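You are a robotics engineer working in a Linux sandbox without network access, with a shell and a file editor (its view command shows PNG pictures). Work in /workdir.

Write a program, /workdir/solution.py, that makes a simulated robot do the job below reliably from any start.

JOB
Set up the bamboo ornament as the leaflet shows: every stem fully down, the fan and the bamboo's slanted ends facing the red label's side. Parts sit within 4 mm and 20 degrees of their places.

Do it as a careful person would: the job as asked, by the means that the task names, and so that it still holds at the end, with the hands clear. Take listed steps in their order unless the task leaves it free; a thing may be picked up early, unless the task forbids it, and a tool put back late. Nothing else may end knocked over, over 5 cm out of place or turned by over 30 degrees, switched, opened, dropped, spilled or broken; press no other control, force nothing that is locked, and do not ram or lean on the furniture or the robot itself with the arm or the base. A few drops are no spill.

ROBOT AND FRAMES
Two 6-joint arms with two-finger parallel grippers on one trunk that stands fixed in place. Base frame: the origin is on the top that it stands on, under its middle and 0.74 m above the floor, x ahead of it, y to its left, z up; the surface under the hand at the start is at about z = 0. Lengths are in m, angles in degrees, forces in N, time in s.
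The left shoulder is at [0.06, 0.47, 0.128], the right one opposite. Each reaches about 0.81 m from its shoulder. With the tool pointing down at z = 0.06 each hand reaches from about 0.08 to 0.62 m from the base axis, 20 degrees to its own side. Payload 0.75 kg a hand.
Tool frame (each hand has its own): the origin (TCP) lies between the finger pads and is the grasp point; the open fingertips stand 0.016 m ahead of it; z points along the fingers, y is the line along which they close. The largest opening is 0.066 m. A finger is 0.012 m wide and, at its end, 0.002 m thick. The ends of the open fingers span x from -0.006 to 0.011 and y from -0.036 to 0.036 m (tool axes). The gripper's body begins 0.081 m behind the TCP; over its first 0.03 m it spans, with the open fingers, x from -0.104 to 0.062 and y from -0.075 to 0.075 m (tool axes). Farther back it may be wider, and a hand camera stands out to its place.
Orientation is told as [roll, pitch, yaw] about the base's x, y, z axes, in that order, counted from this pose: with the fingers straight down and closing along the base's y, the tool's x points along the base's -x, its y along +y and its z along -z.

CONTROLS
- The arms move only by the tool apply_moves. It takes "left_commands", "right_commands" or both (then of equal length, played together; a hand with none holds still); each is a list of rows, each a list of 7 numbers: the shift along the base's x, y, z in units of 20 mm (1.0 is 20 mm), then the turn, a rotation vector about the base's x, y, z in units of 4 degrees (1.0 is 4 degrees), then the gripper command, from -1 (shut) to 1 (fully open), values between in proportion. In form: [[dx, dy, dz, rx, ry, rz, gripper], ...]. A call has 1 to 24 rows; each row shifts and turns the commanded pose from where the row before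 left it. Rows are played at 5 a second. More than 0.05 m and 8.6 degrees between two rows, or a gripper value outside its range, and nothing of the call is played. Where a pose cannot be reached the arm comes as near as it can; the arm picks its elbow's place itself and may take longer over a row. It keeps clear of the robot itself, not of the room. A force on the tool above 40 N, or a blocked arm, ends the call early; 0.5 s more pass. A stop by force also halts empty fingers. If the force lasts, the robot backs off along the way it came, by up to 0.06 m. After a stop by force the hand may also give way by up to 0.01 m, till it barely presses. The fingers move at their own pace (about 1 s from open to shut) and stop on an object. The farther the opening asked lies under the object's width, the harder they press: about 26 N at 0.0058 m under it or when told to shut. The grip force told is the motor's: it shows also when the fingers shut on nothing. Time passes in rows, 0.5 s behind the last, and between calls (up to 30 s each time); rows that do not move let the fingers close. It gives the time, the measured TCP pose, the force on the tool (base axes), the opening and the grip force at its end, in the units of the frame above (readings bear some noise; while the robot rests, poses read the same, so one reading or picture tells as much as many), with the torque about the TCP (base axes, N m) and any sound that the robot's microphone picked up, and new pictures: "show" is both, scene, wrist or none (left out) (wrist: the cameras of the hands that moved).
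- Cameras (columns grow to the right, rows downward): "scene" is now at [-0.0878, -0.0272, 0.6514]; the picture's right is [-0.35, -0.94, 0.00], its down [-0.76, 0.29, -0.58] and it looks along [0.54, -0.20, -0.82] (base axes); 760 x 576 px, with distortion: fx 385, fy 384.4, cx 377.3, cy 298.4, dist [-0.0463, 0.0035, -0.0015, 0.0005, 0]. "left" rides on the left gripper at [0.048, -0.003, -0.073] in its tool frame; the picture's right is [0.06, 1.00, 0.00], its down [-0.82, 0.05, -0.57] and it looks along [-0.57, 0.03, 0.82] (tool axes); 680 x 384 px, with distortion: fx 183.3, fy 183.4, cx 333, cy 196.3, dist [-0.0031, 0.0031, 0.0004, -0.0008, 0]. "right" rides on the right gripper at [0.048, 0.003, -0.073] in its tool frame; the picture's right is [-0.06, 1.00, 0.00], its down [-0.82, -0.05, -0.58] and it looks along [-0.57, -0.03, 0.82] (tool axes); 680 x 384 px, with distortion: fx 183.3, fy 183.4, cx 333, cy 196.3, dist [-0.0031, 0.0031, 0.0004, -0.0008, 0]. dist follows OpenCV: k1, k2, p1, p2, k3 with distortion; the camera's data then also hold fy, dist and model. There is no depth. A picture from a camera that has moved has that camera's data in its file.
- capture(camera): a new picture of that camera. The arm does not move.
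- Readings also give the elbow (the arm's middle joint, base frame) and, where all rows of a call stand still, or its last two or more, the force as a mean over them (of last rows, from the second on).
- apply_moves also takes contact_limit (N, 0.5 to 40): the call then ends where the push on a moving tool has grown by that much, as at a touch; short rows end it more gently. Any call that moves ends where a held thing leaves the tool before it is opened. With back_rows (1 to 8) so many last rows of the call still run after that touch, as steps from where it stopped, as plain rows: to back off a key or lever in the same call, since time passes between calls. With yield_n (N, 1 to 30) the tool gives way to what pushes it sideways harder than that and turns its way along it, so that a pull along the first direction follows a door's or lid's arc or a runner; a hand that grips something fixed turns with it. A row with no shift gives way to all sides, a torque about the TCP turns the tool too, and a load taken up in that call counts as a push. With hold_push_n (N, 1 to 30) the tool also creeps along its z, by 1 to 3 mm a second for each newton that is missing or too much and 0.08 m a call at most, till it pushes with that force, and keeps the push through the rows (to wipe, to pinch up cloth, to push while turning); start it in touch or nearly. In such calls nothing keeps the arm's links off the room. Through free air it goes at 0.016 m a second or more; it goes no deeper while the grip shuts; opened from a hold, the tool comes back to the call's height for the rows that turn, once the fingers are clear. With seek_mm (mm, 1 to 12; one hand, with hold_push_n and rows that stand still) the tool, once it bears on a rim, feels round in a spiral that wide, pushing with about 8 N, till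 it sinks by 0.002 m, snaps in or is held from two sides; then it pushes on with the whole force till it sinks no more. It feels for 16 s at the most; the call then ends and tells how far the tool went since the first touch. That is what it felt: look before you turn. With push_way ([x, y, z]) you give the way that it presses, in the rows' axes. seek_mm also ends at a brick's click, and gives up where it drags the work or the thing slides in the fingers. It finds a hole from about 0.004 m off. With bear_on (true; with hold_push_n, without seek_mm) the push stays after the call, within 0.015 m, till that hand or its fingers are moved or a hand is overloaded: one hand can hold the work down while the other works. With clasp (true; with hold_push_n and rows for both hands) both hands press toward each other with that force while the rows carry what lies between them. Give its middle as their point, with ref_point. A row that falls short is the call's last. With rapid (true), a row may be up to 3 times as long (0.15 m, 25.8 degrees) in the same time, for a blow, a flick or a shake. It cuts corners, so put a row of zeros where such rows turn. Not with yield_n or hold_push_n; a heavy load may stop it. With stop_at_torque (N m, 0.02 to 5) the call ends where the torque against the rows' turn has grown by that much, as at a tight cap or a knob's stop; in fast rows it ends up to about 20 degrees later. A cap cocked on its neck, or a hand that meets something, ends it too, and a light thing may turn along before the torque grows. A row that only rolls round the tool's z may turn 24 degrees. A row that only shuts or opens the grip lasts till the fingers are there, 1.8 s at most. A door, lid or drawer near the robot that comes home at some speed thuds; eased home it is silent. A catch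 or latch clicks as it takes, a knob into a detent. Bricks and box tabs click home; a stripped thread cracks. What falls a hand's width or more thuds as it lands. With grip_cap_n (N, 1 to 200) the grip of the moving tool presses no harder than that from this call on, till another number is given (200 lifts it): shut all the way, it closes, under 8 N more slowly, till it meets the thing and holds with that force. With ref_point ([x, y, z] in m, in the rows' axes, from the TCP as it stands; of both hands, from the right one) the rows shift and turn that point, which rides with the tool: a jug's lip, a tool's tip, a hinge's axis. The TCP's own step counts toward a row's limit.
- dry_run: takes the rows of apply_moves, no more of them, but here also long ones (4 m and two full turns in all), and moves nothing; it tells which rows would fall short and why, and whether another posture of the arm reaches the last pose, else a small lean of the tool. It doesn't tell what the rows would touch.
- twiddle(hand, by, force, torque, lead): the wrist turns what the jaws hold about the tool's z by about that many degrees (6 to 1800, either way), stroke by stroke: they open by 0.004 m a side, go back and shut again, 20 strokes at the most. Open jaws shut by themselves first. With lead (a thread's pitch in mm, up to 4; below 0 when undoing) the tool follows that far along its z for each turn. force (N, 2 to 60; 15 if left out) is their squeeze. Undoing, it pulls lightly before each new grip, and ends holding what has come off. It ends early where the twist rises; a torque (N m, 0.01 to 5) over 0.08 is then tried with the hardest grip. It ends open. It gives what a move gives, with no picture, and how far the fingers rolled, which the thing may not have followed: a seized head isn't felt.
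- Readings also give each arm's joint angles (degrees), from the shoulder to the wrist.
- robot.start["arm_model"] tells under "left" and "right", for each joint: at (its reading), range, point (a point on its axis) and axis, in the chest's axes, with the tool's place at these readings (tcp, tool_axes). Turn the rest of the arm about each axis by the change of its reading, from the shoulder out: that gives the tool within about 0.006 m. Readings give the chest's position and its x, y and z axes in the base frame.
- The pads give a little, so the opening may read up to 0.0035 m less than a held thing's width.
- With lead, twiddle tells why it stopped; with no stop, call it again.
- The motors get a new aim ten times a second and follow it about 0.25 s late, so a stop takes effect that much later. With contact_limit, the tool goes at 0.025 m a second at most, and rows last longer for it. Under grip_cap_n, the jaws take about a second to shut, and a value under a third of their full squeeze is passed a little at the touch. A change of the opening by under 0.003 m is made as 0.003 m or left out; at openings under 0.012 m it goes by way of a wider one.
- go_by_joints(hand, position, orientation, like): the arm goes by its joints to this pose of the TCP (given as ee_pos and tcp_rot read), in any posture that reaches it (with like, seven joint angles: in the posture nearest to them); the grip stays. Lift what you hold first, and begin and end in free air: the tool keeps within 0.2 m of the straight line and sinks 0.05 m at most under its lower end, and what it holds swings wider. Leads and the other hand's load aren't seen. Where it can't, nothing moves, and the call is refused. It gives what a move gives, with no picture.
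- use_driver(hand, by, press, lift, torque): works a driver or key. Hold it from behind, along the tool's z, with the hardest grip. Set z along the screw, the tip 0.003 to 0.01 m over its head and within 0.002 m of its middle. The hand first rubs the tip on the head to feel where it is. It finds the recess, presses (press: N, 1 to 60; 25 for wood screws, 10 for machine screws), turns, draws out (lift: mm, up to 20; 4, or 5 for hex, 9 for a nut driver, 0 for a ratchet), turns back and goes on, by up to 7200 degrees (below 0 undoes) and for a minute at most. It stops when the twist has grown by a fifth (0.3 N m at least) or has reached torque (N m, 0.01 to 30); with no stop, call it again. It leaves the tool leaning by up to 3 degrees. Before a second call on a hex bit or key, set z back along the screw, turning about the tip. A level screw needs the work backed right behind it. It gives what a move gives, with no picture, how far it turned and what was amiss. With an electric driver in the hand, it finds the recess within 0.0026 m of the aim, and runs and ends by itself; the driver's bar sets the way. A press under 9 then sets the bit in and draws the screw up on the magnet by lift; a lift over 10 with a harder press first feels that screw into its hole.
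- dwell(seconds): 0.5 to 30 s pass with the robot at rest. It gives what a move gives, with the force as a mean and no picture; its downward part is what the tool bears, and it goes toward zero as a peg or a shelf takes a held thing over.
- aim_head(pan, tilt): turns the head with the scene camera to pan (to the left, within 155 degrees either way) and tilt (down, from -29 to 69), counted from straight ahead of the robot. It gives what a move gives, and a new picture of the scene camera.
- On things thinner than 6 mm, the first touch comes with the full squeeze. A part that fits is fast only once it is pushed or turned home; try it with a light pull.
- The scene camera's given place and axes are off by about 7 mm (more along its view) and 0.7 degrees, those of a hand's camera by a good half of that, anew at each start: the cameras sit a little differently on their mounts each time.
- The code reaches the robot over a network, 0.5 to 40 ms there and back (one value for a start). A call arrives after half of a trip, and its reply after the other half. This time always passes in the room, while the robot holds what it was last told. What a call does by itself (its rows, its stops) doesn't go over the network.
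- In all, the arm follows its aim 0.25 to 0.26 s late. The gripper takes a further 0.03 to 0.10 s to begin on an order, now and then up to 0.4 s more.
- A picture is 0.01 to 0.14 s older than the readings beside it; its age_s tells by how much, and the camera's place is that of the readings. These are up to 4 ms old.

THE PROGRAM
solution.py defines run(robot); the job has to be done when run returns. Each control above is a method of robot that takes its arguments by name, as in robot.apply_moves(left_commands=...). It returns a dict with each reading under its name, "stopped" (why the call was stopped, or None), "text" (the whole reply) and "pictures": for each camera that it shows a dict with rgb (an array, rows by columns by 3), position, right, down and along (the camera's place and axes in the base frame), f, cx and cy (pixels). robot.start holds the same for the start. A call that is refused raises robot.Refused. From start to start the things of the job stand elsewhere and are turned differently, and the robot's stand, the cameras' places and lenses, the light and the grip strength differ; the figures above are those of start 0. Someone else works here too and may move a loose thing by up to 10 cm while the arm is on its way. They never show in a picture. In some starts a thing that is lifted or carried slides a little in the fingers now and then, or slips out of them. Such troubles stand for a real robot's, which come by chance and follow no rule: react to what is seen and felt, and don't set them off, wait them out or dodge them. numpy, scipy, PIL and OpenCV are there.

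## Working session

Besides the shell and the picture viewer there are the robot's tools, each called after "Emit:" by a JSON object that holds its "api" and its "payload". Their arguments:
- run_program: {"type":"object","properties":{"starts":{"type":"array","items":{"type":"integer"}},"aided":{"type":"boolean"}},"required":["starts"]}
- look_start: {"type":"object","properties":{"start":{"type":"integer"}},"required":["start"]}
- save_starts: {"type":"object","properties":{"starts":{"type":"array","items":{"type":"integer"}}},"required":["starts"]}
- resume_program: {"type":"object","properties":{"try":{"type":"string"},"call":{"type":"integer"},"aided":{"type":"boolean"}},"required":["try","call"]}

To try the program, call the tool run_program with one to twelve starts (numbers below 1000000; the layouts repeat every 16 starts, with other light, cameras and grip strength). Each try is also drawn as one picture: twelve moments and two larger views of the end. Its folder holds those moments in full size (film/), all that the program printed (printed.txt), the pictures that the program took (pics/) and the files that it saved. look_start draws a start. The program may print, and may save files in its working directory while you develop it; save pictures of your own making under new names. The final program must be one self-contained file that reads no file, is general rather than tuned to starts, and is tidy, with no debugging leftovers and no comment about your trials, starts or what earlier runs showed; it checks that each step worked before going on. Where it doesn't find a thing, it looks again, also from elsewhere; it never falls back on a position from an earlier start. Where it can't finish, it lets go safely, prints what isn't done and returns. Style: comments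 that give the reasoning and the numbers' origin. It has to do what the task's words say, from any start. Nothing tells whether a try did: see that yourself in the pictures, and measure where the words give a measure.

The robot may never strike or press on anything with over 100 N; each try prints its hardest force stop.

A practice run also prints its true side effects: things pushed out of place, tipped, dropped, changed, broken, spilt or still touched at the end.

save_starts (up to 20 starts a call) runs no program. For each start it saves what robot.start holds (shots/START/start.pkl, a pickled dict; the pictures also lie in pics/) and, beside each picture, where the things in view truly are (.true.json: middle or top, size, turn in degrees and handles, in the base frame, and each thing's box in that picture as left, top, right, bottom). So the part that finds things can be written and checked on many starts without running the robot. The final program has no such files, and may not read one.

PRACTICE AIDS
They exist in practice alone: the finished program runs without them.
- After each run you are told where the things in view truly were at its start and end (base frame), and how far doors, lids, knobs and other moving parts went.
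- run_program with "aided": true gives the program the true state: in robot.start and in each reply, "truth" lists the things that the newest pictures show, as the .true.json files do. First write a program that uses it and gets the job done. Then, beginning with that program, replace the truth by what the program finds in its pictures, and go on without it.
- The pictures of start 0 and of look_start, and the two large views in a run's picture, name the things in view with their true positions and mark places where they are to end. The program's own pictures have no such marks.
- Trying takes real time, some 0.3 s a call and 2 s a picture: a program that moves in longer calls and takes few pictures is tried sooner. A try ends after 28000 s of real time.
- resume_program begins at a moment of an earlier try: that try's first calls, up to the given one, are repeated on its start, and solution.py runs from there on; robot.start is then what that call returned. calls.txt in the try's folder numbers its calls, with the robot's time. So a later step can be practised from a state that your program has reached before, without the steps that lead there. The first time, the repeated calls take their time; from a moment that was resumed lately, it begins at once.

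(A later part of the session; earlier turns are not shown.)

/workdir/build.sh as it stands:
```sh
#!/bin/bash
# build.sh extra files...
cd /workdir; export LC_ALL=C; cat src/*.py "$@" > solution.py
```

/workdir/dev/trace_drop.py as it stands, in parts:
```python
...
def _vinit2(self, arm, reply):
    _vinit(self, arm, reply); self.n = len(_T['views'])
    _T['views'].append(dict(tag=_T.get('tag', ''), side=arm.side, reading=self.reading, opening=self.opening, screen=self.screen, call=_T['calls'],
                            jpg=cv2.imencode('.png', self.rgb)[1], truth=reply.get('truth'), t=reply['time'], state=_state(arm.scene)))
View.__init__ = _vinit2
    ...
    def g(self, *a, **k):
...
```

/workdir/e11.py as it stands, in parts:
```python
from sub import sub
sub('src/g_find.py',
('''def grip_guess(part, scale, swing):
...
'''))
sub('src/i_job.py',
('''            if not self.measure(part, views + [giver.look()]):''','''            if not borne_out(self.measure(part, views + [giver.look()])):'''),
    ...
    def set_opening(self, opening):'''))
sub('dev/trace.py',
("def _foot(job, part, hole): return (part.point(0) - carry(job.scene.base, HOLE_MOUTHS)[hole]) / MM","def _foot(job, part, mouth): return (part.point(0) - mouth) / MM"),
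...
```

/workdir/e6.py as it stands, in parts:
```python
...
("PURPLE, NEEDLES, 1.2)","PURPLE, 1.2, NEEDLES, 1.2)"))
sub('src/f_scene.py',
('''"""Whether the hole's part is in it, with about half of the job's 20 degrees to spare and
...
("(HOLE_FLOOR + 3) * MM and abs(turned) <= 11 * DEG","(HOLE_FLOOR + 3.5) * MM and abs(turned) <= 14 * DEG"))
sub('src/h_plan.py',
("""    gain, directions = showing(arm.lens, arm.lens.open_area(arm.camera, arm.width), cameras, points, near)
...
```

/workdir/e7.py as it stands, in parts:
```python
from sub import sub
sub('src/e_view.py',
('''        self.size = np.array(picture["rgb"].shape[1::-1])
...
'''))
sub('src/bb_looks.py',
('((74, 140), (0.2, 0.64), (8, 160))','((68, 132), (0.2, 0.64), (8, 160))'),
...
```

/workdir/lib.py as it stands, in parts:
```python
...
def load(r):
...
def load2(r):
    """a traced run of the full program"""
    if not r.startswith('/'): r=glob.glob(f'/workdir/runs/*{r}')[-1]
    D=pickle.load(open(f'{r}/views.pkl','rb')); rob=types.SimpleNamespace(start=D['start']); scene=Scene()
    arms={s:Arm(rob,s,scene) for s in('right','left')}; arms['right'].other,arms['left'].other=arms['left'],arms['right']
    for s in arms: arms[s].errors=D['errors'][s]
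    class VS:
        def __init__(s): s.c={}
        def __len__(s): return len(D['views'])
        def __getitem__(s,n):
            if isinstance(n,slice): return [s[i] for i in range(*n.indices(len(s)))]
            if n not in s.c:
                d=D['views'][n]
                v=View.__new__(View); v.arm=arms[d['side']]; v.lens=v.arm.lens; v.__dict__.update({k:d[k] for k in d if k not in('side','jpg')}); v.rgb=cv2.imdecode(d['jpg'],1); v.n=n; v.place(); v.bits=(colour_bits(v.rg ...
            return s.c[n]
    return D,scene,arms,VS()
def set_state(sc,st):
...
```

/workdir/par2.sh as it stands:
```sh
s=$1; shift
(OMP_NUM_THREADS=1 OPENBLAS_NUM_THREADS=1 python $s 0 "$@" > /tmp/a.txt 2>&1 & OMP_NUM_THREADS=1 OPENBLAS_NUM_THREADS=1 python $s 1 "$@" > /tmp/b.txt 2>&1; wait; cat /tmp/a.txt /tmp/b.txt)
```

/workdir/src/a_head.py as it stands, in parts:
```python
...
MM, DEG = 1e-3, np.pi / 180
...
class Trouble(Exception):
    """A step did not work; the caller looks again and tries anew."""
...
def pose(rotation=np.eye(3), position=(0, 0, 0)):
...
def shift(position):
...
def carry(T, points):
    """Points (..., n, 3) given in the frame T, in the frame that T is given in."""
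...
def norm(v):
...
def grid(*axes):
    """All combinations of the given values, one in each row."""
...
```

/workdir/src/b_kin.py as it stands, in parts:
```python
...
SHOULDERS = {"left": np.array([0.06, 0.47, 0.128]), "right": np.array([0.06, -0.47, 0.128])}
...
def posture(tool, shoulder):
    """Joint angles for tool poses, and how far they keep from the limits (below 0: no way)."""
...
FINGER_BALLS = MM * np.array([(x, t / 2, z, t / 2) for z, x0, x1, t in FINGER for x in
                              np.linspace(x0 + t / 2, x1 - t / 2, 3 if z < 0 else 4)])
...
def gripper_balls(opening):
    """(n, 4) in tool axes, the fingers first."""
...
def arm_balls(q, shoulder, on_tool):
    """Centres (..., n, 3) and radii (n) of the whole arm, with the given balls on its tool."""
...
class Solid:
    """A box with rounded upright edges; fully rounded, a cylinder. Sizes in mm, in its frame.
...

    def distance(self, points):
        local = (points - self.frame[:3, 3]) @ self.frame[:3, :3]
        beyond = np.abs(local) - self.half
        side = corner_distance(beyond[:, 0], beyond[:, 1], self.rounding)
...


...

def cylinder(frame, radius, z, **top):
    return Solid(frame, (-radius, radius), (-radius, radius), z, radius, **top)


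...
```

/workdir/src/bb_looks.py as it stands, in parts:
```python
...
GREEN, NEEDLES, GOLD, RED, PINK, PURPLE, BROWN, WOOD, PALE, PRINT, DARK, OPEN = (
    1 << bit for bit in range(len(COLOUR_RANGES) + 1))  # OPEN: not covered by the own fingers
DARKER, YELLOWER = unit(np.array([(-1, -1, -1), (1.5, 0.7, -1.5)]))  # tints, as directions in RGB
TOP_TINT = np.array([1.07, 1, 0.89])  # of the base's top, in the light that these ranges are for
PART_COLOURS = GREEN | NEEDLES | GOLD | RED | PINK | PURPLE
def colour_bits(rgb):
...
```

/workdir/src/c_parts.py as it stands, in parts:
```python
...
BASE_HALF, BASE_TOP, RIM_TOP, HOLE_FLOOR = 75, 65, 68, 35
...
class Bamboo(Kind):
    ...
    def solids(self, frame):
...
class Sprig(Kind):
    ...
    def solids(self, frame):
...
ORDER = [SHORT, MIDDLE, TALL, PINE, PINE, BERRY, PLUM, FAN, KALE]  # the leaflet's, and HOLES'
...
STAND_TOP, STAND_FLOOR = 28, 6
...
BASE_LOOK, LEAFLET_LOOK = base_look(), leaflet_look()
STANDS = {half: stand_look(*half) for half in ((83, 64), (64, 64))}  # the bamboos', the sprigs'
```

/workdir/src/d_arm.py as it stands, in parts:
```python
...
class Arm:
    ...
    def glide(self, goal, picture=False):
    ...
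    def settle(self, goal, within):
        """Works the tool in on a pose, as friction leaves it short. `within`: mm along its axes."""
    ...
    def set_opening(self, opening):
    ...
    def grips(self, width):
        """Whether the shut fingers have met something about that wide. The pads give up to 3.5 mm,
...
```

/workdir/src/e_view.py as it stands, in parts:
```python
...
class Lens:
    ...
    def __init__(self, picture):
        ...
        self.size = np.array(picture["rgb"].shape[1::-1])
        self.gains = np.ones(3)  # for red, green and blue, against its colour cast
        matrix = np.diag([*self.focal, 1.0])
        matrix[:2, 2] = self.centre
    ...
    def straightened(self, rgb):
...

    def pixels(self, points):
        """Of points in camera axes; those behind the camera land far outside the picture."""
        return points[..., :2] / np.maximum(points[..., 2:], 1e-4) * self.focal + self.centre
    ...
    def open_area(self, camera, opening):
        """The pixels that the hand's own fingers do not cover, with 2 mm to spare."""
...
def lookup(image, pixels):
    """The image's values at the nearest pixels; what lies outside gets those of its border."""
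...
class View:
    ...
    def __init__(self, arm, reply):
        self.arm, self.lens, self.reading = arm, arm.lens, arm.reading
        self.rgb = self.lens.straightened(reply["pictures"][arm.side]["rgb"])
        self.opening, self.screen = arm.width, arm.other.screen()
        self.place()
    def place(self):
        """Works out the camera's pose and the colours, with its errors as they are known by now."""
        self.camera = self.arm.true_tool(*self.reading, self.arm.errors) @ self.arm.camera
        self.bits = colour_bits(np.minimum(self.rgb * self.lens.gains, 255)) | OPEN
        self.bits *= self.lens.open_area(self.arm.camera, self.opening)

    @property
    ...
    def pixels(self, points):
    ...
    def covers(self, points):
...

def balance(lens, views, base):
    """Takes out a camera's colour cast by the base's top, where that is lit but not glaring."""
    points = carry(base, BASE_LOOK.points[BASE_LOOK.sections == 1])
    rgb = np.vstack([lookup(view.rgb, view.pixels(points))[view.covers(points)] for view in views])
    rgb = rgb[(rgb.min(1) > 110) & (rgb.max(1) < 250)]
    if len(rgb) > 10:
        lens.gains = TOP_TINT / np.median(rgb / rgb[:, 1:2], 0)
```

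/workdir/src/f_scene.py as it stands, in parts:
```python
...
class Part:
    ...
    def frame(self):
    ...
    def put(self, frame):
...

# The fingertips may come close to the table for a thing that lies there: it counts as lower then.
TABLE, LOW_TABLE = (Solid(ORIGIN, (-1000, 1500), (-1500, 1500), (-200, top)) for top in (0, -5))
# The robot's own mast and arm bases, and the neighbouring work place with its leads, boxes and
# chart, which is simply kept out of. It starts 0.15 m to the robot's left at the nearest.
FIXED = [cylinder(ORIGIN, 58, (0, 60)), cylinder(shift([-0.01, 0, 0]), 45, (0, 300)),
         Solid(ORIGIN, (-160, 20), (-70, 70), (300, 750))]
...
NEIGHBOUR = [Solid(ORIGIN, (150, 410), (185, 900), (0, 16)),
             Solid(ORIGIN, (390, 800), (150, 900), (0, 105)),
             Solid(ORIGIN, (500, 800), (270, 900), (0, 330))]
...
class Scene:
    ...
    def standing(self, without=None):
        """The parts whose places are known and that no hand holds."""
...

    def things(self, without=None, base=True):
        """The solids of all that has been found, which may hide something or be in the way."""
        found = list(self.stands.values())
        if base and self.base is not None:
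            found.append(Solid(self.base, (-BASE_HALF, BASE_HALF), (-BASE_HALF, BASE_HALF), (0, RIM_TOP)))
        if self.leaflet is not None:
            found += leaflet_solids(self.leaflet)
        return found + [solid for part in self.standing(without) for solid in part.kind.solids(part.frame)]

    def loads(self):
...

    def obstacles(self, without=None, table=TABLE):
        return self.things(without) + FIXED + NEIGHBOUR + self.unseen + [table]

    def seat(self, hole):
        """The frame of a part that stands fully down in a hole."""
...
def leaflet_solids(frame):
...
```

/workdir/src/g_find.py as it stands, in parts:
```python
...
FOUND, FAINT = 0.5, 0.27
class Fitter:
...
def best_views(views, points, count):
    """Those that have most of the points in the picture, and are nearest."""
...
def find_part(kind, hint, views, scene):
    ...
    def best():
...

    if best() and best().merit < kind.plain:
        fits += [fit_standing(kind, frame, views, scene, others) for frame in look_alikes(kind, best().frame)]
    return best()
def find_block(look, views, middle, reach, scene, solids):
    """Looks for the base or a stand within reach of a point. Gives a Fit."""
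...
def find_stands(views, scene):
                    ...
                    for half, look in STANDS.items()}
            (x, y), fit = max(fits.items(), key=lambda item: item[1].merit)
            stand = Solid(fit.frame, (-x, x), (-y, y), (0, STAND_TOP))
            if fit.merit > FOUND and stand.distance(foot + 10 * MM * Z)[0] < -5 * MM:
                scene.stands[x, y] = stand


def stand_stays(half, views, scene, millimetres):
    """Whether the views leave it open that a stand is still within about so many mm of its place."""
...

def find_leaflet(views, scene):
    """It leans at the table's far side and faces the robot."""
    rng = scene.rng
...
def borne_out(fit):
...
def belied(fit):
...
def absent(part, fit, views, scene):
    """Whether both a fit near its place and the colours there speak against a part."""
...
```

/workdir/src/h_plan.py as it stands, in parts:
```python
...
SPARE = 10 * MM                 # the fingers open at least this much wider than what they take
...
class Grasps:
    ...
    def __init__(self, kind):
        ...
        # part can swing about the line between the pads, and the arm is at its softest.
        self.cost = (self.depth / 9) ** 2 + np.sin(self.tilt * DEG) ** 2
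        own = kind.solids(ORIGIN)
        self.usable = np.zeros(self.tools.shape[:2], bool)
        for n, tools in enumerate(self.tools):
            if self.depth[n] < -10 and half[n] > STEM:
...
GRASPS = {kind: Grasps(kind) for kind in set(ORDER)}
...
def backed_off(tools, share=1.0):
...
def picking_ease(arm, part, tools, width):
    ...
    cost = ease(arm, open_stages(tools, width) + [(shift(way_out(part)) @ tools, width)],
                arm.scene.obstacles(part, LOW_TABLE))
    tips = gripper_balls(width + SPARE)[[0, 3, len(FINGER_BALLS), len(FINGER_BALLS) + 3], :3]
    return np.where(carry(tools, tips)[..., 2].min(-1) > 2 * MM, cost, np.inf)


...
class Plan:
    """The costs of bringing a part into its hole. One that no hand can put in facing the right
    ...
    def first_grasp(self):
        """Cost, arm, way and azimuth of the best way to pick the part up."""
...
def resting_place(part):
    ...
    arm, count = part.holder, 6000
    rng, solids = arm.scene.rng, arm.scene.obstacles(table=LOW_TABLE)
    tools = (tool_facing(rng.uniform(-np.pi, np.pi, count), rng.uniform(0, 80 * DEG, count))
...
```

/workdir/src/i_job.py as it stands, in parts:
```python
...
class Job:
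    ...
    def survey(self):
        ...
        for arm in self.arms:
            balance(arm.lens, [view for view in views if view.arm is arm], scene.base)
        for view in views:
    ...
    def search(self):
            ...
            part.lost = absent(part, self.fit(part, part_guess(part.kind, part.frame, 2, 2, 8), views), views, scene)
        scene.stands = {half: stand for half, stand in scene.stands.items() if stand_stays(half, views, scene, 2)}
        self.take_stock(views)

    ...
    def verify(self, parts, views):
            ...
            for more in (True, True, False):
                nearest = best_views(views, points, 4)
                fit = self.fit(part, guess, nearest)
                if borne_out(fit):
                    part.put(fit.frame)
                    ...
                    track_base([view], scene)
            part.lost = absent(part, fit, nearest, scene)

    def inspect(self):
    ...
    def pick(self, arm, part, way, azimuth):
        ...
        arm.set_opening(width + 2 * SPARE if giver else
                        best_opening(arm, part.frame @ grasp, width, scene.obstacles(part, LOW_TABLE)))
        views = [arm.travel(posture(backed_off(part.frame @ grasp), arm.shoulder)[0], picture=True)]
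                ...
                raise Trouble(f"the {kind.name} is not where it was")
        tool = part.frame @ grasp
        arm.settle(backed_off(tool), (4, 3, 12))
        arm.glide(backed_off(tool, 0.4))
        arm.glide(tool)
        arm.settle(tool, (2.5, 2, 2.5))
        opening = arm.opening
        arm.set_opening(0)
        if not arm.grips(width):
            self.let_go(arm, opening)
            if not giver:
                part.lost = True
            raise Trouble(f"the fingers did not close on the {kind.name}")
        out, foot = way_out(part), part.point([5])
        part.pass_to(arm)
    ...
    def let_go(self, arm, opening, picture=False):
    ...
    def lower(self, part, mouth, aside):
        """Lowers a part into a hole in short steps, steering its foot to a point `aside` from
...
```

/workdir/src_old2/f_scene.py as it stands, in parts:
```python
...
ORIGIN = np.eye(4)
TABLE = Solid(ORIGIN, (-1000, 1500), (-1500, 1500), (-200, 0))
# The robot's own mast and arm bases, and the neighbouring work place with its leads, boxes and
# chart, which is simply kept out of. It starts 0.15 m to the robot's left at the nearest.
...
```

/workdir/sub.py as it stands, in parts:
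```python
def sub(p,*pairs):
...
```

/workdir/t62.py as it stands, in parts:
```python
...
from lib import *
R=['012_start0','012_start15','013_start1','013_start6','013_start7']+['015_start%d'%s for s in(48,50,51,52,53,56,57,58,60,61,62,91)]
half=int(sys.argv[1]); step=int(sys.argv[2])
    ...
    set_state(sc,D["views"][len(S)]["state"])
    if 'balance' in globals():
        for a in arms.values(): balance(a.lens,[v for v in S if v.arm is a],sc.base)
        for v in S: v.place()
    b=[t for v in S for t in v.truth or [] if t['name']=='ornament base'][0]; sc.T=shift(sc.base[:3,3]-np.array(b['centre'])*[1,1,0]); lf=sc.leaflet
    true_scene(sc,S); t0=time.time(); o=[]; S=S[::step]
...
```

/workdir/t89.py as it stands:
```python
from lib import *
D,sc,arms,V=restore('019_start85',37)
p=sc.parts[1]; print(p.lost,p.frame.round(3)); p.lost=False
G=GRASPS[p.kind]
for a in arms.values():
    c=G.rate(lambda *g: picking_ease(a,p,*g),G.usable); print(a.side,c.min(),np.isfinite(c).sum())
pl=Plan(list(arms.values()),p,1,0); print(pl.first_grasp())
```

```bash
cd /workdir && cat > t90.py <<'EOF'
from lib import *
rows=[]
for r in sorted(glob.glob('/workdir/runs/01[5789]_*')):
    D,sc,arms,V=load2(r); n=next(i for i,d in enumerate(D['views']) if d['tag'] not in('survey','take_stock')); set_state(sc,V[n].state)
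    for s in ('right','left'):
        vs=[v for v in V[:15] if v.arm.side==s]
        P=grid(np.arange(.1,.42,.02),np.arange(-.4,.1,.02),[0])
        T=carry(sc.base,BASE_LOOK.points[BASE_LOOK.sections==1])
        tab=np.vstack([lookup(v.rgb,v.pixels(P))[v.covers(P)] for v in vs]).astype(float); top=np.vstack([lookup(v.rgb,v.pixels(T))[v.covers(T)] for v in vs]).astype(float)
        ok=(top.min(1)>110)&(top.max(1)<250); t2=tab[(tab.max(1)<250)&(tab.min(1)>60)]
        fin=np.vstack([v.rgb[cv2.erode((v.bits==0).astype(np.uint8),np.ones((41,41)))>0][::50] for v in vs]).astype(float); fin=fin[(fin.min(1)>15)&(fin.max(1)<110)]
        rows.append(((top.max(1)>=250).mean(),r[14:],s,np.median(tab[:,1]),*np.median(top[ok]/top[ok,1:2],0)[[0,2]],*np.median(t2/t2[:,1:2],0)[[0,2]],*(fin.mean(0)/fin.mean(0)[1])[[0,2]],np.median(fin[:,1])))
rows.sort()
for x in rows[::8]+rows[-14:]: print('%.2f %s %s table %.0f  top %.2f %.2f  tab %.2f %.2f  fin %.2f %.2f %.0f'%x)
A=np.array([x[4:10] for x in rows if x[0]<.4]); print(np.round(np.median(A,0),3).tolist(),np.round(A.std(0),3).tolist(),np.round((A[:,:2]/A[:,2:4]).std(0),3).tolist(),np.round((A[:,:2]/A[:,4:6]).std(0),3).tolist())
EOF
python t90.py
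```

```text
0.00 015_start48 left table 156  top 1.05 0.91  tab 1.04 0.91  fin 1.15 0.89 33
0.00 017_start52 left table 116  top 1.09 0.85  tab 1.08 0.87  fin 1.18 0.87 38
0.00 018_start74 right table 175  top 1.01 0.94  tab 1.00 0.94  fin 1.15 0.87 35
0.00 015_start91 right table 164  top 1.05 0.92  tab 0.99 0.95  fin 1.15 0.87 38
0.02 017_start67 right table 181  top 1.00 0.96  tab 1.00 0.96  fin 1.17 0.89 39
0.07 017_start61 right table 170  top 1.06 0.87  tab 1.01 0.90  fin 1.19 0.82 36
0.13 019_start90 left table 156  top 1.05 0.90  tab 1.02 0.92  fin 1.15 0.86 35
0.18 018_start70 left table 164  top 1.12 0.86  tab 1.12 0.86  fin 1.30 0.82 37
0.28 015_start53 left table 161  top 1.05 0.88  tab 1.02 0.90  fin 1.15 0.85 33
0.40 019_start77 left table 177  top 1.07 0.88  tab 1.02 0.90  fin 1.18 0.84 38
0.91 019_start78 left table 173  top 1.11 0.84  tab 1.06 0.90  fin 1.23 0.84 38
0.38 015_start58 left table 177  top 1.04 0.88  tab 1.01 0.89  fin 1.16 0.83 43
0.40 017_start58 left table 173  top 1.04 0.88  tab 1.01 0.89  fin 1.17 0.82 33
0.40 019_start77 left table 177  top 1.07 0.88  tab 1.02 0.90  fin 1.18 0.84 38
0.47 019_start83 right table 158  top 1.14 0.84  tab 1.13 0.84  fin 1.34 0.75 34
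0.54 019_start86 left table 198  top 1.04 0.88  tab 1.02 0.89  fin 1.22 0.79 42
0.56 019_start87 left table 191  top 1.00 0.94  tab 0.97 0.94  fin 1.11 0.88 38
0.61 019_start89 left table 169  top 1.17 0.82  tab 1.14 0.83  fin 1.34 0.78 33
0.73 019_start85 left table 169  top 1.07 0.89  tab 1.03 0.93  fin 1.18 0.87 35
0.77 019_start90 right table 198  top 1.09 0.87  tab 1.02 0.93  fin 1.21 0.84 40
0.83 018_start72 left table 197  top 1.08 0.93  tab 1.03 0.98  fin 1.21 0.88 39
0.91 019_start78 left table 173  top 1.11 0.84  tab 1.06 0.90  fin 1.23 0.84 38
0.92 017_start67 left table 193  top 1.13 0.86  tab 1.09 0.90  fin 1.29 0.80 32
0.93 019_start97 right table 229  top 1.15 0.73  tab 1.04 0.87  fin 1.21 0.81 44
0.93 015_start56 left table 211  top 1.02 0.94  tab 0.95 1.02  fin 1.08 0.97 38
[1.057, 0.891, 1.027, 0.909, 1.177, 0.856] [0.03, 0.032, 0.035, 0.033, 0.047, 0.035] [0.017, 0.011] [0.023, 0.029]
```

```bash
cd /workdir && cp -r src src_old8 && python - <<'EOF'
from sub import sub
sub('src/e_view.py',
("""        self.gains = np.ones(3)  # for red, green and blue, against its colour cast
""","""        self.gains, self.gamma = np.ones(3), 1.0  # against its colour cast and its glare
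"""),
("""        self.rgb = self.lens.straightened(reply["pictures"][arm.side]["rgb"])
""","""        self.raw = self.lens.straightened(reply["pictures"][arm.side]["rgb"])
"""),
("""        self.bits = colour_bits(np.minimum(self.rgb * self.lens.gains, 255)) | OPEN
        self.bits *= self.lens.open_area(self.arm.camera, self.opening)
""","""        self.rgb = self.lens.balanced(self.raw)
        self.bits = (colour_bits(self.rgb) | OPEN) * self.lens.open_area(self.arm.camera, self.opening)
"""),
("""    def pixels(self, points):
        \"\"\"Of points in camera axes;""","""    def balanced(self, rgb):
        tones = 255 * np.minimum(np.outer(np.linspace(0, 1, 256), self.gains), 1) ** self.gamma
        return cv2.LUT(rgb, tones.round().astype(np.uint8)[None])

    def pixels(self, points):
        \"\"\"Of points in camera axes;"""),
("""def balance(lens, views, base):
    \"\"\"Takes out a camera's colour cast by the base's top, where that is lit but not glaring.\"\"\"
    points = carry(base, BASE_LOOK.points[BASE_LOOK.sections == 1])
    rgb = np.vstack([lookup(view.rgb, view.pixels(points))[view.covers(points)] for view in views])
    rgb = rgb[(rgb.min(1) > 110) & (rgb.max(1) < 250)]
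    if len(rgb) > 10:
        lens.gains = TOP_TINT / np.median(rgb / rgb[:, 1:2], 0)
""","""def balance(lens, views):
    \"\"\"Takes out a camera's colour cast by the grey table, which mostly shows with a brightness of
    130 to 185. Where it is brighter than that, all colours are washed out and have to be deepened.\"\"\"
    points = grid(np.arange(0.1, 0.42, 0.02), np.arange(-0.4, 0.1, 0.02), [0])
    rgb = np.vstack([lookup(view.raw, view.pixels(points))[view.covers(points)] for view in views])
    grey = rgb[(rgb.min(1) > 60) & (rgb.max(1) < 250)]
    if len(grey) > 50:
        lens.gains = TABLE_TINT / np.median(grey / grey[:, 1:2], 0)
        lens.gamma = np.interp(np.median(rgb), [185, 230], [1, 1.6])
"""))
sub('src/bb_looks.py',("TOP_TINT = np.array([1.07, 1, 0.89])  # of the base's top, in the light that these ranges are for","TABLE_TINT = np.array([1.04, 1, 0.91])  # in the light that these ranges are for"))
sub('src/i_job.py',("balance(arm.lens, [view for view in views if view.arm is arm], scene.base)","balance(arm.lens, [view for view in views if view.arm is arm])"))
sub('dev/trace.py',("cv2.imencode('.png', self.rgb)","cv2.imencode('.png', self.raw)"))
sub('lib.py',("v.rgb=cv2.imdecode(d['jpg'],1); v.n=n; v.place(); v.bits=(colour_bits(v.rgb)|OPEN)*v.lens.open_area(v.arm.camera,v.opening); s.c[n]=v","v.raw=cv2.imdecode(d['jpg'],1); v.n=n; v.place(); s.c[n]=v"),
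("    return D,scene,arms,VS()","""    V=VS(); S=[V[i] for i,d in enumerate(D['views']) if d['tag']=='survey']
    for a in arms.values(): balance(a.lens,[v for v in S if v.arm is a])
    for v in S: v.place()
    return D,scene,arms,V"""))
sub('t62.py',("""    if 'balance' in globals():
        for a in arms.values(): balance(a.lens,[v for v in S if v.arm is a],sc.base)
        for v in S: v.place()
""",""),("for s in(48,50,51,52,53,56,57,58,60,61,62,91)]","for s in(48,50,51,52,53,56,57,58,60,61,62,91)]+['019_start97','019_start90','018_start72','017_start67','019_start86']"))
EOF
cat dev/trace.py dev/drop.py > dev/trace_drop.py
cat > t92.py <<'EOF'
from lib import *
T=[];F=[]
for r in sorted(glob.glob('/workdir/runs/01[35789]_*')):
    D=pickle.load(open(r+'/views.pkl','rb'))
    th={}
    for d in D['views'][:25]:
        for t in d['truth'] or []: th.setdefault(t['name'],t)
    st=[np.array(t['centre'][:2]) for n,t in th.items() if 'stand' in n]
    n0=sum(d['tag'] in('survey',) for d in D['views'])
    for f in D['fits']:
        if f['name']=='block' and f['tag']=='take_stock':
            (T if min(norm(s-f['frame'][:2,3]) for s in st)<.008 else F).append((round(float(f['support']),2),r[-10:]))
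print(len(T),sorted(T)[:25]); print(len(F),sorted(F)[-25:])
EOF
python t92.py; bash par2.sh t62.py 1
```

```text
162 [(0.09, '9_start101'), (0.1, '15_start52'), (0.1, '9_start101'), (0.11, '15_start52'), (0.12, '15_start52'), (0.12, '17_start52'), (0.3, '15_start50'), (0.37, '19_start97'), (0.38, '19_start97'), (0.41, '19_start83'), (0.49, '18_start66'), (0.51, '19_start87'), (0.52, '18_start66'), (0.54, '19_start78'), (0.54, '19_start86'), (0.54, '19_start90'), (0.55, '013_start7'), (0.55, '19_start86'), (0.56, '17_start67'), (0.56, '19_start87'), (0.57, '15_start50'), (0.58, '15_start57'), (0.59, '17_start57'), (0.59, '18_start72'), (0.59, '18_start74')]
776 [(0.83, '19_start79'), (0.84, '19_start77'), (0.84, '19_start81'), (0.85, '17_start52'), (0.85, '18_start69'), (0.86, '15_start52'), (0.86, '18_start69'), (0.87, '013_start6'), (0.87, '15_start52'), (0.88, '15_start48'), (0.88, '17_start52'), (0.88, '17_start62'), (0.88, '18_start68'), (0.88, '18_start69'), (0.88, '19_start81'), (0.89, '18_start69'), (0.91, '15_start48'), (0.91, '15_start52'), (0.91, '18_start69'), (0.91, '18_start69'), (0.92, '18_start65'), (0.94, '15_start52'), (0.94, '15_start62'), (1.02, '18_start69'), (1.08, '18_start69')]
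t0 gold 1/2/3 [1.06 c0.10] 30.8s
t1 midd 1/0/-2 [1.07 c0.12]; plum 3/16/0 [1.11 c0.43]; kale 1/0/0 [0.98 c0.24] 23.7s
t7 gold 2/0/-1 [0.99 c-0.05]; kale 1/36/0 [0.96 c0.41] 23.4s
50 midd 1/1/-4 [0.71 c0.32]; gold none; kale 1/0/0 [0.83 c-0.02] 28.1s
52 gold 5/2/3 [0.78 c-0.32]; kale 2/0/0 [0.83 c0.08]; pine 2/2/0 [0.77 c0.38]; pine 2/0/0 [0.78 c0.53] 26.6s
56 shor 3/0/3 [0.81 c0.04] 23.2s
58 gold 2/1/-3 [1.16 c0.17] 17.1s
61 shor 1/0/1 [1.02 c0.20]; plum 0/0/0 [1.04 c0.22] 24.9s
91 plum 2/0/0 [0.94 c0.15]; gold 2/1/4 [0.95 c-0.09]; kale 2/93/0 [0.86 c0.62] 23.3s
90 shor 3/1/0 [1.05 c0.23]; gold 3/0/-1 [1.01 c0.19] 16.9s
67 shor 1/1/1 [1.01 c0.11]; gold 1/0/-1 [0.84 c-0.02] 16.5s
good 95/99  mean merit 1.012  false accepted 3
15 gold 1/0/-0 [1.10 c-0.01] 19.5s
t6 shor 1/1/1 [0.89 c0.10]; gold 5/0/-0 [0.69 c-0.43] 29.8s
48 gold 1/1/-0 [1.04 c0.20]; kale 1/1/0 [0.88 c0.23] 26.9s
51 gold 1/0/-1 [0.98 c0.24]; kale 1/0/0 [1.05 c0.17] 19.0s
53 tall 3/0/1 [0.97 c0.19]; midd 1/0/0 [0.81 c0.20]; shor 2/0/1 [0.76 c0.02]; plum 3/0/0 [1.01 c-0.03]; gold 1/0/0 [1.01 c-0.14]; kale 4/0/0 [0.95 c0.14]; pine 62/0/0 [0.62 c0.21] 30.5s
57 kale 3/0/0 [1.01 c0.11] 18.3s
60 tall 2/0/1 [0.78 c0.30]; midd 2/0/-0 [0.80 c0.30]; shor 2/0/1 [0.80 c0.01]; plum 6/0/0 [1.09 c0.11]; gold 2/1/-0 [0.90 c0.08]; kale 2/0/0 [1.04 c0.22] 34.6s
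62 gold 0/0/1 [0.93 c-0.06]; kale 0/0/0 [0.98 c0.16]; pine 76/91/0 [1.06 c0.72] 17.8s
97 midd 1/0/-2 [1.14 c0.13]; shor 1/1/1 [0.95 c0.09]; plum 18/9/0 [0.96 c0.11]; kale 1/0/0 [1.04 c0.15] 21.8s
72 shor 2/1/2 [0.85 c0.11]; gold 4/0/1 [0.80 c-0.29] 20.0s
86 shor 1/0/1 [0.90 c0.18]; plum 1/0/0 [0.92 c0.06]; gold 2/0/-0 [1.01 c0.13] 17.2s
good 96/99  mean merit 1.017  false accepted 3
```

```bash
cd /workdir && grep -h -o "TROUBLE', [A-Za-z]*('[^:']*" runs/01[35789]_*/log.txt | sed "s/.*('//" | sort | uniq -c | sort -rn; grep "base True\|base False" runs/01[35789]_*/log.txt | awk -F'[][]' '{split($2,a," "); if (a[1]^2+a[2]^2>16) print}' | head; grep -l "not where" runs/01[35789]_*/log.txt
```

```text
     37 no free way for the right arm
     19 something holds the right hand up
     12 the right arm was stopped
     10 no way was found to take the kale rosette
      8 the pine sprig has slipped out of the fingers
      7 the tall bamboo has slipped out of the fingers
      7 the berry sprig has slipped out of the fingers
      7 no way was found to take the short bamboo
      7 no way was found to take the middle bamboo
      6 the kale rosette has slipped out of the fingers
      5 the plum blossom sprig has slipped out of the fingers
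      5 the kale rosette is not where it was
      4 the gold fan has slipped out of the fingers
      4 the gold fan did not go into its hole
      3 the middle bamboo has slipped out of the fingers
      3 the fingers did not close on the kale rosette
      3 something holds the left hand up
      2 the berry sprig is not where it was
      2 the base has been moved
      2 no way was found to take the pine sprig
      1 the tall bamboo is not where it was
      1 the tall bamboo is not seen in the fingers
      1 the short bamboo is not seen in the fingers
      1 the short bamboo has slipped out of the fingers
      1 the pine sprig is not seen in the fingers
      1 the pine sprig did not go into its hole
      1 the middle bamboo is not seen in the fingers
      1 the left arm was stopped
      1 the gold fan is not seen in the fingers
      1 the gold fan has shifted in the fingers
      1 no free way for the left arm
runs/013_start1/log.txt:      base True [-6.7  9.6 -3.4]
runs/018_start65/log.txt:      base True [ 0.2 -4.2 -0.1]
runs/018_start65/log.txt:      base True [ 7.4 -7.2  3.5]
runs/015_start48/log.txt
runs/018_start68/log.txt
runs/018_start73/log.txt
runs/018_start74/log.txt
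runs/019_start77/log.txt
runs/019_start78/log.txt
runs/019_start83/log.txt
runs/019_start97/log.txt
```

```bash
cd /workdir && for r in 015_start48 018_start68 018_start73 018_start74 019_start77 019_start78 019_start83; do echo == $r; grep -B3 "not where" runs/$r/log.txt | cut -c1-170; done; grep -c "no free way" runs/01[35789]_*/log.txt | grep -v ":0"; grep -c "holds the" runs/01[35789]_*/log.txt | grep -v ":0"
```

```text
== 015_start48
     first_grasp -> cost 3.0
[545 c264 cpu76 r74163] pick ('left', 'kale rosette', 'h62 t30 d-7 az220', 'TRUE [ 1.3  0.5 -0.7] tilt 0/1 yaw -163.0/-23')
      fit#108 kale  [95] 0.09/78 [-0.3  0.2  0.5 -0.2  0.   0. ] TRUE [-65.5  34.2 -25.2] tilt 76/0 yaw -134.0/-23 col -0.77
[558 c267 cpu77 r74173] recover ('TROUBLE', Trouble('the kale rosette is not where it was'), [0.0168, 0.066])
== 018_start68
     first_grasp -> cost 6.5
[729 c294 cpu124 r84208] pick ('right', 'berry sprig', 'h72 t40 d-7 az150', 'TRUE [-3.3 -7.9 -1.4] tilt 6/27 yaw -105.0/-24')
      fit#188 berry [104] 0.24/133  [-0.8 -0.6  1.1  0.2  0.2  0. ] TRUE [-2.4 -8.3 -2.6] tilt 6/26 yaw -105.0/-24 col -0.57
[739 c296 cpu124 r84217] recover ('TROUBLE', Trouble('the berry sprig is not where it was'), [0.0338, 0.0661])
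== 018_start73
     first_grasp -> cost 0.9
[416 c157 cpu78 r83807] pick ('right', 'tall bamboo', 'h146 t10 d0 az250', 'TRUE [-0.5 -1.2  0.2] tilt 0/1 yaw -144.0/-144')
      fit#95 tall  [57] 0.30/111  [ 0.9  0.3 -1.  -0.2 -0.  -1.2] TRUE [ 0.  -0.4  1.2] tilt 0/1 yaw -144.0/-145 col -0.23
[423 c159 cpu79 r83814] recover ('TROUBLE', Trouble('the tall bamboo is not where it was'), [0.0556, 0.0563])
== 018_start74
[726 c324 cpu107 r84187] pick ('right', 'kale rosette', 'h62 t40 d-7 az300', 'TRUE [-0.3 -1.2  0.4] tilt 0/0 yaw -76.0/-140')
   HEARD thud 744.8 call 329
      fit#161 kale  [117] 0.14/103  [ 0.1  0.2  0.   0.3 -0.1  0. ] TRUE [-23.4 -33.8 -23.7] tilt 77/0 yaw -52.0/-140 col -0.80
[745 c329 cpu108 r84207] recover ('TROUBLE', Trouble('the kale rosette is not where it was'), [0.0656, 0.066])
== 019_start77
[780 c345 cpu115 r88980] pick ('right', 'kale rosette', 'h62 t30 d-7 az240', 'TRUE [-3.  -2.5 -1.1] tilt 0/0 yaw -120.0/-120')
   HEARD thud, thud 793.4 call 349
      fit#186 kale  [117] 0.04/105  [ 0.3 -0.4  0.1 -0.3 -0.2  0. ] TRUE [ 61.6  17.6 -25.2] tilt 77/0 yaw -96.0/-120 col -0.76
[793 c349 cpu116 r88993] recover ('TROUBLE', Trouble('the kale rosette is not where it was'), [0.066, 0.0658])
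== 019_start78
     first_grasp -> cost 3.1
[797 c324 cpu173 r89136] pick ('right', 'kale rosette', 'h62 t30 d-7 az160', 'TRUE [ 0.   0.8 -0.7] tilt 0/0 yaw 52.0/-64')
      fit#210 kale  [115] 0.06/97  [ 0.3  0.  -0.1 -0.1 -0.3  0. ] TRUE [-79.2   2.3 -24.6] tilt 76/0 yaw -113.0/-64 col -0.78
[813 c329 cpu174 r89154] recover ('TROUBLE', Trouble('the kale rosette is not where it was'), [0.0659, 0.0659])
== 019_start83
     first_grasp -> cost 3.4
[635 c281 cpu99 r88905] pick ('right', 'kale rosette', 'h62 t30 d-7 az280', 'TRUE [ -8.6  38.1 -24.7] tilt 76/0 yaw 9.0/34')
      fit#177 kale  [105] 0.19/93  [-0.7  1.8 -1.3  1.9  0.6  0. ] TRUE [ -6.3  36.4 -23.5] tilt 76/2 yaw 9.0/34 col -0.62
[648 c285 cpu100 r88916] recover ('TROUBLE', Trouble('the kale rosette is not where it was'), [0.0655, 0.0661])
runs/013_start1/log.txt:5
runs/015_start57/log.txt:1
runs/015_start61/log.txt:16
runs/015_start62/log.txt:16
runs/015_start57/log.txt:16
runs/015_start58/log.txt:3
runs/017_start57/log.txt:1
runs/018_start73/log.txt:1
runs/019_start89/log.txt:1
```

```bash
cd /workdir && cat t54.py; cat > t93.py <<'EOF'
from lib import *
for r,a,b in ('015_start48',264,267),('018_start74',324,329),('019_start77',345,349),('019_start78',324,329):
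    D,sc,arms,V=load2(r); mv=D['moves']
    n=max(i for i,d in enumerate(D['views']) if d['call']<=b); v=V[n]; set_state(sc,v.state); k=sc.parts[8]
    print(r,'kale',k.frame[:3,3]/MM,[ (np.array(t['centre'])/MM) for t in v.truth if 'kale' in t['name']])
    for c in range(a,b):
        m=mv[c]; arm=arms[m[0]]; prev=[x for x in mv[:c] if x[0]==m[0]][-1]
        T=prev[2][1].copy(); g=[]
        for row in m[1] or []:
            T=pose(Rotation.from_rotvec(np.array(row[3:6])*4*DEG).as_matrix()@T[:3,:3],T[:3,3]+np.array(row[:3])*.02)
            q=posture(T,SHOULDERS[arm.side])[0]+arm.errors[:6]; cs,rs=arm_balls(q,arm.shoulder,gripper_balls(m[4]))
            g.append(min((s.distance(cs)-rs).min() for s in k.kind.solids(k.frame))/MM)
        print('  ',c+1,m[0],m[5],np.round(g).astype(int).tolist())
EOF
python t93.py; grep -h "HEARD" runs/01[357]_*/log.txt | wc -l;  grep "HEARD" runs/01[357]_*/log.txt | cut -c1-100
```

```text
from lib import *
np.set_printoptions(precision=1,suppress=True,linewidth=200)
D,sc,arms,V=load2(sys.argv[1]); a,b=int(sys.argv[2]),int(sys.argv[3])
for n,m in enumerate(D['moves'][a-1:b],a):
    arm=arms[m[0]]; arm.reading=m[2]; T=arm.tool
    tips=carry(T,gripper_balls(m[4])[[0,3,len(FINGER_BALLS),len(FINGER_BALLS)+3],:3])[:,2]/MM
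    print(n,m[0][0],m[1] and (np.sum(m[1],0)[:3]*20),len(m[1] or []),'tcp',T[:3,3]/MM,'z',T[:3,2],'tips',tips,'F',m[3],'w %.1f'%(m[4]/MM),'q',arm.q/DEG)
print({s:(a.errors[:6]/DEG,a.errors[6:9]/MM) for s,a in arms.items()})
015_start48 kale [191.5  93.1   0.7] [array([123., 128.,  14.])]
   265 right 549.0 [256, 273, 300, 329, 356, 383, 411, 439, 466, 494, 520, 546, 553, 553, 552]
   266 left 554.6 [40, 49, 57, 65, 73, 67, 62, 58, 55, 54, 55, 52, 51, 52, 55, 58, 58, 59, 60, 62, 63, 62, 62, 61]
   267 left 558.3 [48, 38, 28, 21, 16, 14, 13, 13, 12, 12, 12, 16, 18, 15, 15, 15]
018_start74 kale [ 80.6 -24.4  -0.4] [array([ 62., -58.,  14.])]
   325 left 732.0 [59, 71, 83, 98, 114, 132, 153, 177, 202, 228, 254, 281, 308, 336, 362, 383, 401, 420, 438, 456, 473, 476, 477, 476]
   326 left 733.1 [475, 474, 474]
   327 right 734.5 [192]
   328 right 740.2 [195, 201, 214, 213, 211, 209, 202, 194, 187, 180, 173, 167, 162, 157, 154, 151, 148, 146, 144, 143, 143, 142, 142, 142]
   329 right 744.8 [140, 135, 131, 128, 126, 123, 122, 121, 121, 122, 123, 126, 124, 98, 68, 41, 27, 22, 22, 22]
019_start77 kale [124.1 110.1   1.1] [array([181., 131.,  14.])]
   346 left 786.4 [83, 88, 98, 111, 125, 134, 144, 156, 173, 191, 210, 230, 244, 258, 273, 287, 301, 315, 330, 344, 355, 358, 360, 362]
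   347 left 788.1 [361, 362, 362, 362, 361, 361]
   348 right 789.5 [296]
   349 right 793.4 [288, 278, 262, 242, 221, 195, 167, 139, 111, 84, 59, 37, 26, 24, 24, 24]
019_start78 kale [155.2  49.7   0.7] [array([76., 52., 14.])]
   325 left 803.2 [209, 217, 228, 236, 245, 256, 269, 281, 295, 308, 318, 328, 340, 358, 375, 386, 393, 399, 404, 408, 412, 415, 417, 417]
   326 left 803.9 [417]
   327 right 805.3 [232]
   328 right 811.1 [226, 225, 225, 229, 234, 230, 227, 224, 222, 220, 219, 219, 220, 221, 222, 219, 215, 197, 177, 152, 131, 135, 141, 128]
   329 right 813.2 [101, 78, 56, 34, 26, 24, 24, 24]
0
```

```bash
cd /workdir && python - <<'EOF'
from sub import sub
sub('src/g_find.py',
("""    if best() and best().merit < kind.plain:
""","""    if best() and (best().merit < kind.plain or best().frame[2, 2] < 0.5):
"""),
("""            (x, y), fit = max(fits.items(), key=lambda item: item[1].merit)
            stand = Solid(fit.frame, (-x, x), (-y, y), (0, STAND_TOP))
            if fit.merit > FOUND and stand.distance(foot + 10 * MM * Z)[0] < -5 * MM:
                scene.stands[x, y] = stand
""","""            half, fit = max(fits.items(), key=lambda item: item[1].merit)
            stand = block(fit.frame, *half, STAND_TOP)
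            if fit.merit > FOUND and stand.distance(foot + 10 * MM * Z)[0] < -5 * MM:
                scene.stands[half] = stand
"""),
("""def find_leaflet(views, scene):
""","""def track_stands(views, scene):
    \"\"\"Follows a stand that has been moved. One that is seen nowhere still counts as in its place.\"\"\"
    for half, stand in scene.stands.items():
        if not stand_stays(half, views, scene, 2):
            hiding = [solid for solid in scene.things() if solid is not stand]
            fit = find_block(STANDS[half], views, stand.frame[:3, 3], 0.13, scene, hiding)
            if borne_out(fit):
                scene.stands[half] = block(fit.frame, *half, STAND_TOP)


def find_leaflet(views, scene):
"""))
sub('src/b_kin.py',
("""def cylinder(frame, radius, z, **top):
""","""def block(frame, half_x, half_y, height):
    return Solid(frame, (-half_x, half_x), (-half_y, half_y), (0, height))


def cylinder(frame, radius, z, **top):
"""))
sub('src/f_scene.py',
("""# The fingertips may come close to the table for a thing that lies there: it counts as lower then.
TABLE, LOW_TABLE = (Solid(ORIGIN, (-1000, 1500), (-1500, 1500), (-200, top)) for top in (0, -5))
""",""),
("""    def things(self, without=None, base=True):
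        \"\"\"The solids of all that has been found, which may hide something or be in the way.\"\"\"
        found = list(self.stands.values())
        if base and self.base is not None:
            found.append(Solid(self.base, (-BASE_HALF, BASE_HALF), (-BASE_HALF, BASE_HALF), (0, RIM_TOP)))
        if self.leaflet is not None:
            found += leaflet_solids(self.leaflet)
        return found + [solid for part in self.standing(without) for solid in part.kind.solids(part.frame)]
""","""    def blocks(self, base=True):
        known = base and self.base is not None
        return [*self.stands.values(), *([block(self.base, BASE_HALF, BASE_HALF, RIM_TOP)] if known else [])]

    def others(self, without=None):
        leaflet = [] if self.leaflet is None else leaflet_solids(self.leaflet)
        return leaflet + [solid for part in self.standing(without) for solid in part.kind.solids(part.frame)]

    def things(self, without=None, base=True):
        \"\"\"The solids of all that has been found, which may hide something or be in the way.\"\"\"
        return self.blocks(base) + self.others(without)
"""),
("""    def obstacles(self, without=None, table=TABLE):
        return self.things(without) + FIXED + NEIGHBOUR + self.unseen + [table]
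""","""    def obstacles(self, without=None, lying=False):
        \"\"\"The fingertips have to come close to what a lying part rests on; for that, all tops count
        as 5 mm lower. The table comes last.\"\"\"
        tops = [solid.lowered(5 * MM * lying) for solid in self.blocks() + [TABLE]]
        return self.others(without) + FIXED + NEIGHBOUR + self.unseen + tops
"""),
("""# The robot's own mast""","""TABLE = Solid(ORIGIN, (-1000, 1500), (-1500, 1500), (-200, 0))
# The robot's own mast"""))
sub('src/b_kin.py',
("""    def distance(self, points):
""","""    def lowered(self, drop):
        solid = copy(self)
        solid.frame = shift(-drop * Z) @ self.frame
        return solid

    def distance(self, points):
"""))
sub('src/h_plan.py',
("""                arm.scene.obstacles(part, LOW_TABLE))
    tips = gripper_balls(width + SPARE)[[0, 3, len(FINGER_BALLS), len(FINGER_BALLS) + 3], :3]
    return np.where(carry(tools, tips)[..., 2].min(-1) > 2 * MM, cost, np.inf)
""","""                arm.scene.obstacles(part, not part.upright))
    tips = gripper_balls(width + SPARE)[[0, 3, len(FINGER_BALLS), len(FINGER_BALLS) + 3], :3]
    return np.where(carry(tools, tips)[..., 2].min(-1) > 2 * MM, cost, np.inf)
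"""),
("arm.scene.obstacles(table=LOW_TABLE)","arm.scene.obstacles(lying=True)"),
("""        self.cost = (self.depth / 9) ** 2 + np.sin(self.tilt * DEG) ** 2
""","""        self.cost = (self.depth / 9) ** 2 + np.sin(self.tilt * DEG) ** 2
        if isinstance(kind, Bamboo):  # if it slides in the fingers, its slanted end gives no hold
            self.cost += 1.5 * np.exp((self.height - kind.neck) / 14)
"""))
sub('src/i_job.py',
("scene.obstacles(part, LOW_TABLE)","scene.obstacles(part, not part.upright)"),
("""        scene.stands = {half: stand for half, stand in scene.stands.items() if stand_stays(half, views, scene, 2)}
""","""        track_stands(views, scene)
"""),
("""                nearest = best_views(views, points, 4)
                fit = self.fit(part, guess, nearest)
""","""                fit = self.fit(part, guess, best_views(views, points, 4))
"""),
("""            part.lost = absent(part, fit, nearest, scene)
""","""            part.lost = belied(fit)
"""),
("""        tool = part.frame @ grasp
        arm.settle(backed_off(tool), (4, 3, 12))
        arm.glide(backed_off(tool, 0.4))
        arm.glide(tool)
        arm.settle(tool, (2.5, 2, 2.5))
        opening = arm.opening
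        arm.set_opening(0)
        if not arm.grips(width):
            self.let_go(arm, opening)
            if not giver:
                part.lost = True
            raise Trouble(f"the fingers did not close on the {kind.name}")
""","""        tool, opening = part.frame @ grasp, arm.opening
        arm.settle(backed_off(tool), (4, 3, 12))
        try:
            arm.glide(backed_off(tool, 0.4))
            arm.glide(tool)
            arm.settle(tool, (2.5, 2, 2.5))
            arm.set_opening(0)
            if not arm.grips(width):
                raise Trouble(f"the fingers did not close on the {kind.name}")
        except Trouble:
            part.lost = not giver  # things are not as they were thought to be, or have been upset
            self.let_go(arm, opening)
            raise
"""))
EOF
grep -n "LOW_TABLE" -r src; python t89.py; sed -n 1,20p src/f_scene.py >/dev/null; grep -n -B4 -A3 "^TABLE" src/f_scene.py
```

```text
True [[ 0.7 -0.7  0.   0.3]
 [ 0.  -0.  -1.  -0.1]
 [ 0.7  0.7 -0.   0.1]
 [ 0.   0.   0.   1. ]]
right 2.4625383953863715 31
left 3.367292117744599 10
(np.float64(13.856229592233635), <lib.Arm object at 0x7f67702c8440>, np.int64(61), np.int64(23))
39-    def upright(self):
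40-        return self.frame[2, 2] > 0.94
41-
42-
43:TABLE = Solid(ORIGIN, (-1000, 1500), (-1500, 1500), (-200, 0))
44-# The robot's own mast and arm bases, and the neighbouring work place with its leads, boxes and
45-# chart, which is simply kept out of. It starts 0.15 m to the robot's left at the nearest.
46-FIXED = [cylinder(ORIGIN, 58, (0, 60)), cylinder(shift([-0.01, 0, 0]), 45, (0, 300)),
```

```bash
cd /workdir && python - <<'EOF'
from sub import sub
sub('src/f_scene.py',
("""    def blocks(self, base=True):
        known = base and self.base is not None
        return [*self.stands.values(), *([block(self.base, BASE_HALF, BASE_HALF, RIM_TOP)] if known else [])]

    def others(self, without=None):
        leaflet = [] if self.leaflet is None else leaflet_solids(self.leaflet)
        return leaflet + [solid for part in self.standing(without) for solid in part.kind.solids(part.frame)]

    def things(self, without=None, base=True):
        \"\"\"The solids of all that has been found, which may hide something or be in the way.\"\"\"
        return self.blocks(base) + self.others(without)
""","""    def things(self, without=None, base=True):
        \"\"\"The solids of all that has been found, which may hide something or be in the way.\"\"\"
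        found = list(self.stands.values())
        if base and self.base is not None:
            found.append(block(self.base, BASE_HALF, BASE_HALF, RIM_TOP))
        if self.leaflet is not None:
            found += leaflet_solids(self.leaflet)
        return found + [solid for part in self.standing(without) for solid in part.kind.solids(part.frame)]
"""),
("""    def obstacles(self, without=None, lying=False):
        \"\"\"The fingertips have to come close to what a lying part rests on; for that, all tops count
        as 5 mm lower. The table comes last.\"\"\"
        tops = [solid.lowered(5 * MM * lying) for solid in self.blocks() + [TABLE]]
        return self.others(without) + FIXED + NEIGHBOUR + self.unseen + tops
""","""    def obstacles(self, without=None, level=-1.0):
        \"\"\"All that an arm has to keep clear of, the table last. The fingertips must come close to
        what a part lies on, so whatever ends below that part's `level` counts as 5 mm lower.\"\"\"
        return [solid.lowered(5 * MM) if solid.frame[2, 3] + solid.extent[2] < level else solid
                for solid in self.things(without) + FIXED + NEIGHBOUR + self.unseen + [TABLE]]
"""))
sub('src/h_plan.py',("arm.scene.obstacles(part, not part.upright))","arm.scene.obstacles(part, part.frame[2, 3]))"),("obstacles(lying=True)","obstacles(level=1 * MM)"))
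sub('src/i_job.py',("scene.obstacles(part, not part.upright)","scene.obstacles(part, part.frame[2, 3])"))
EOF
python t89.py | tail -3
cat > t94.py <<'EOF'
# first grasps for bamboos at the state after the survey / before each fill
from lib import *
half=int(sys.argv[1])
seen=set(); R=[]
for r in sorted(glob.glob('/workdir/runs/01[5789]_*')):
    s=int(r.split('start')[1])%16
    if s not in seen: seen.add(s); R.append(r)
for r in R[half::2]:
    D,sc,arms,V=load2(r); n=next(i for i,d in enumerate(D['views']) if d['tag'] not in('survey','take_stock')); set_state(sc,V[n].state); o=[]
    A=list(arms.values()); left=list(sc.parts)
    for h,k in enumerate(ORDER):
        p=[p for p in left if p.kind is k][0]; left.remove(p)
        c,a,w,z=Plan(A,p,h,0).first_grasp(); G=GRASPS[k]
        o.append('%s%d/%d/%d:%.0f'%(a.side[0],k.neck-G.height[w],G.tilt[w],G.depth[w],c)); p.put(sc.seat(h))
    print(int(r.split('start')[1])%16,' '.join(o),flush=True)
EOF
bash par2.sh t94.py
```

```text
right 2.4625383953863715 31
left 3.367292117744599 10
(np.float64(13.856229592233635), <lib.Arm object at 0x7f6068930440>, np.int64(61), np.int64(23))
0 r13/40/-7:4 r27/20/0:1 r-1/40/0:3 r21/60/-12:5 r-22/50/-7:3 r-37/10/0:1 r-49/0/0:0 r-24/0/-7:2 l-12/30/-7:3
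3 r13/50/-7:4 r27/10/0:1 l41/40/-7:2 r-22/70/-7:3 r-22/50/-7:3 r-37/20/0:1 r-49/10/0:0 r-24/0/0:1 r-12/30/-7:3
5 r13/40/-7:4 r27/10/0:1 r-1/30/0:3 r-22/40/-7:5 r-22/70/-7:3 r-37/10/0:1 r-49/0/0:0 r-24/0/0:1 l-12/30/-7:3
9 r13/40/-7:4 r27/0/0:1 l-1/70/-7:5 r8/90/-12:9 r-22/50/-7:3 r-37/10/0:1 r-49/0/0:1 r-24/0/0:1 l-12/30/-7:3
12 l27/50/0:10 r27/10/0:1 l13/50/0:5 r-22/60/-7:4 r-22/80/-7:4 r-37/10/0:1 r-49/10/0:0 r-24/0/0:1 r-12/30/-7:3
14 r13/40/-7:4 r27/10/0:1 l27/30/0:1 r-22/50/-7:3 r-22/60/-7:4 r-37/10/0:1 r-49/10/0:0 r-24/0/0:1 r-12/30/-7:3
7 r-1/0/-7:5 r27/10/0:1 r13/20/0:2 r-22/50/-7:3 r-22/60/-7:5 r-37/0/0:1 r-49/10/0:0 r-24/0/0:1 r-12/30/-7:5
6 r13/40/-7:10 r27/30/0:1 r13/60/0:5 r8/90/-12:5 r-22/50/-7:3 r-37/0/0:1 r-49/10/0:0 r-24/0/0:1 l-12/40/0:38
Traceback (most recent call last):
  File "/workdir/t94.py", line 13, in <module>
    c,a,w,z=Plan(A,p,h,0).first_grasp(); G=GRASPS[k]
            ~~~~~~~~~~~~~~~~~~~~~~~~~^^
  File "<string>", line 1955, in first_grasp
TypeError: 'NoneType' object is not subscriptable
```

```bash
cd /workdir && ./build.sh dev/trace.py && python undefined.py | head
```

```text
unused local ticks travel
unused local points balance
unused local heart look_alikes
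unused local rolls look_alikes
unused local solids absent
unused local costs __init__
unused local lever first_grasp
unused local limit survey
unused local placed advance
unused {'os', 'Grasps', 'stand_look'}
```

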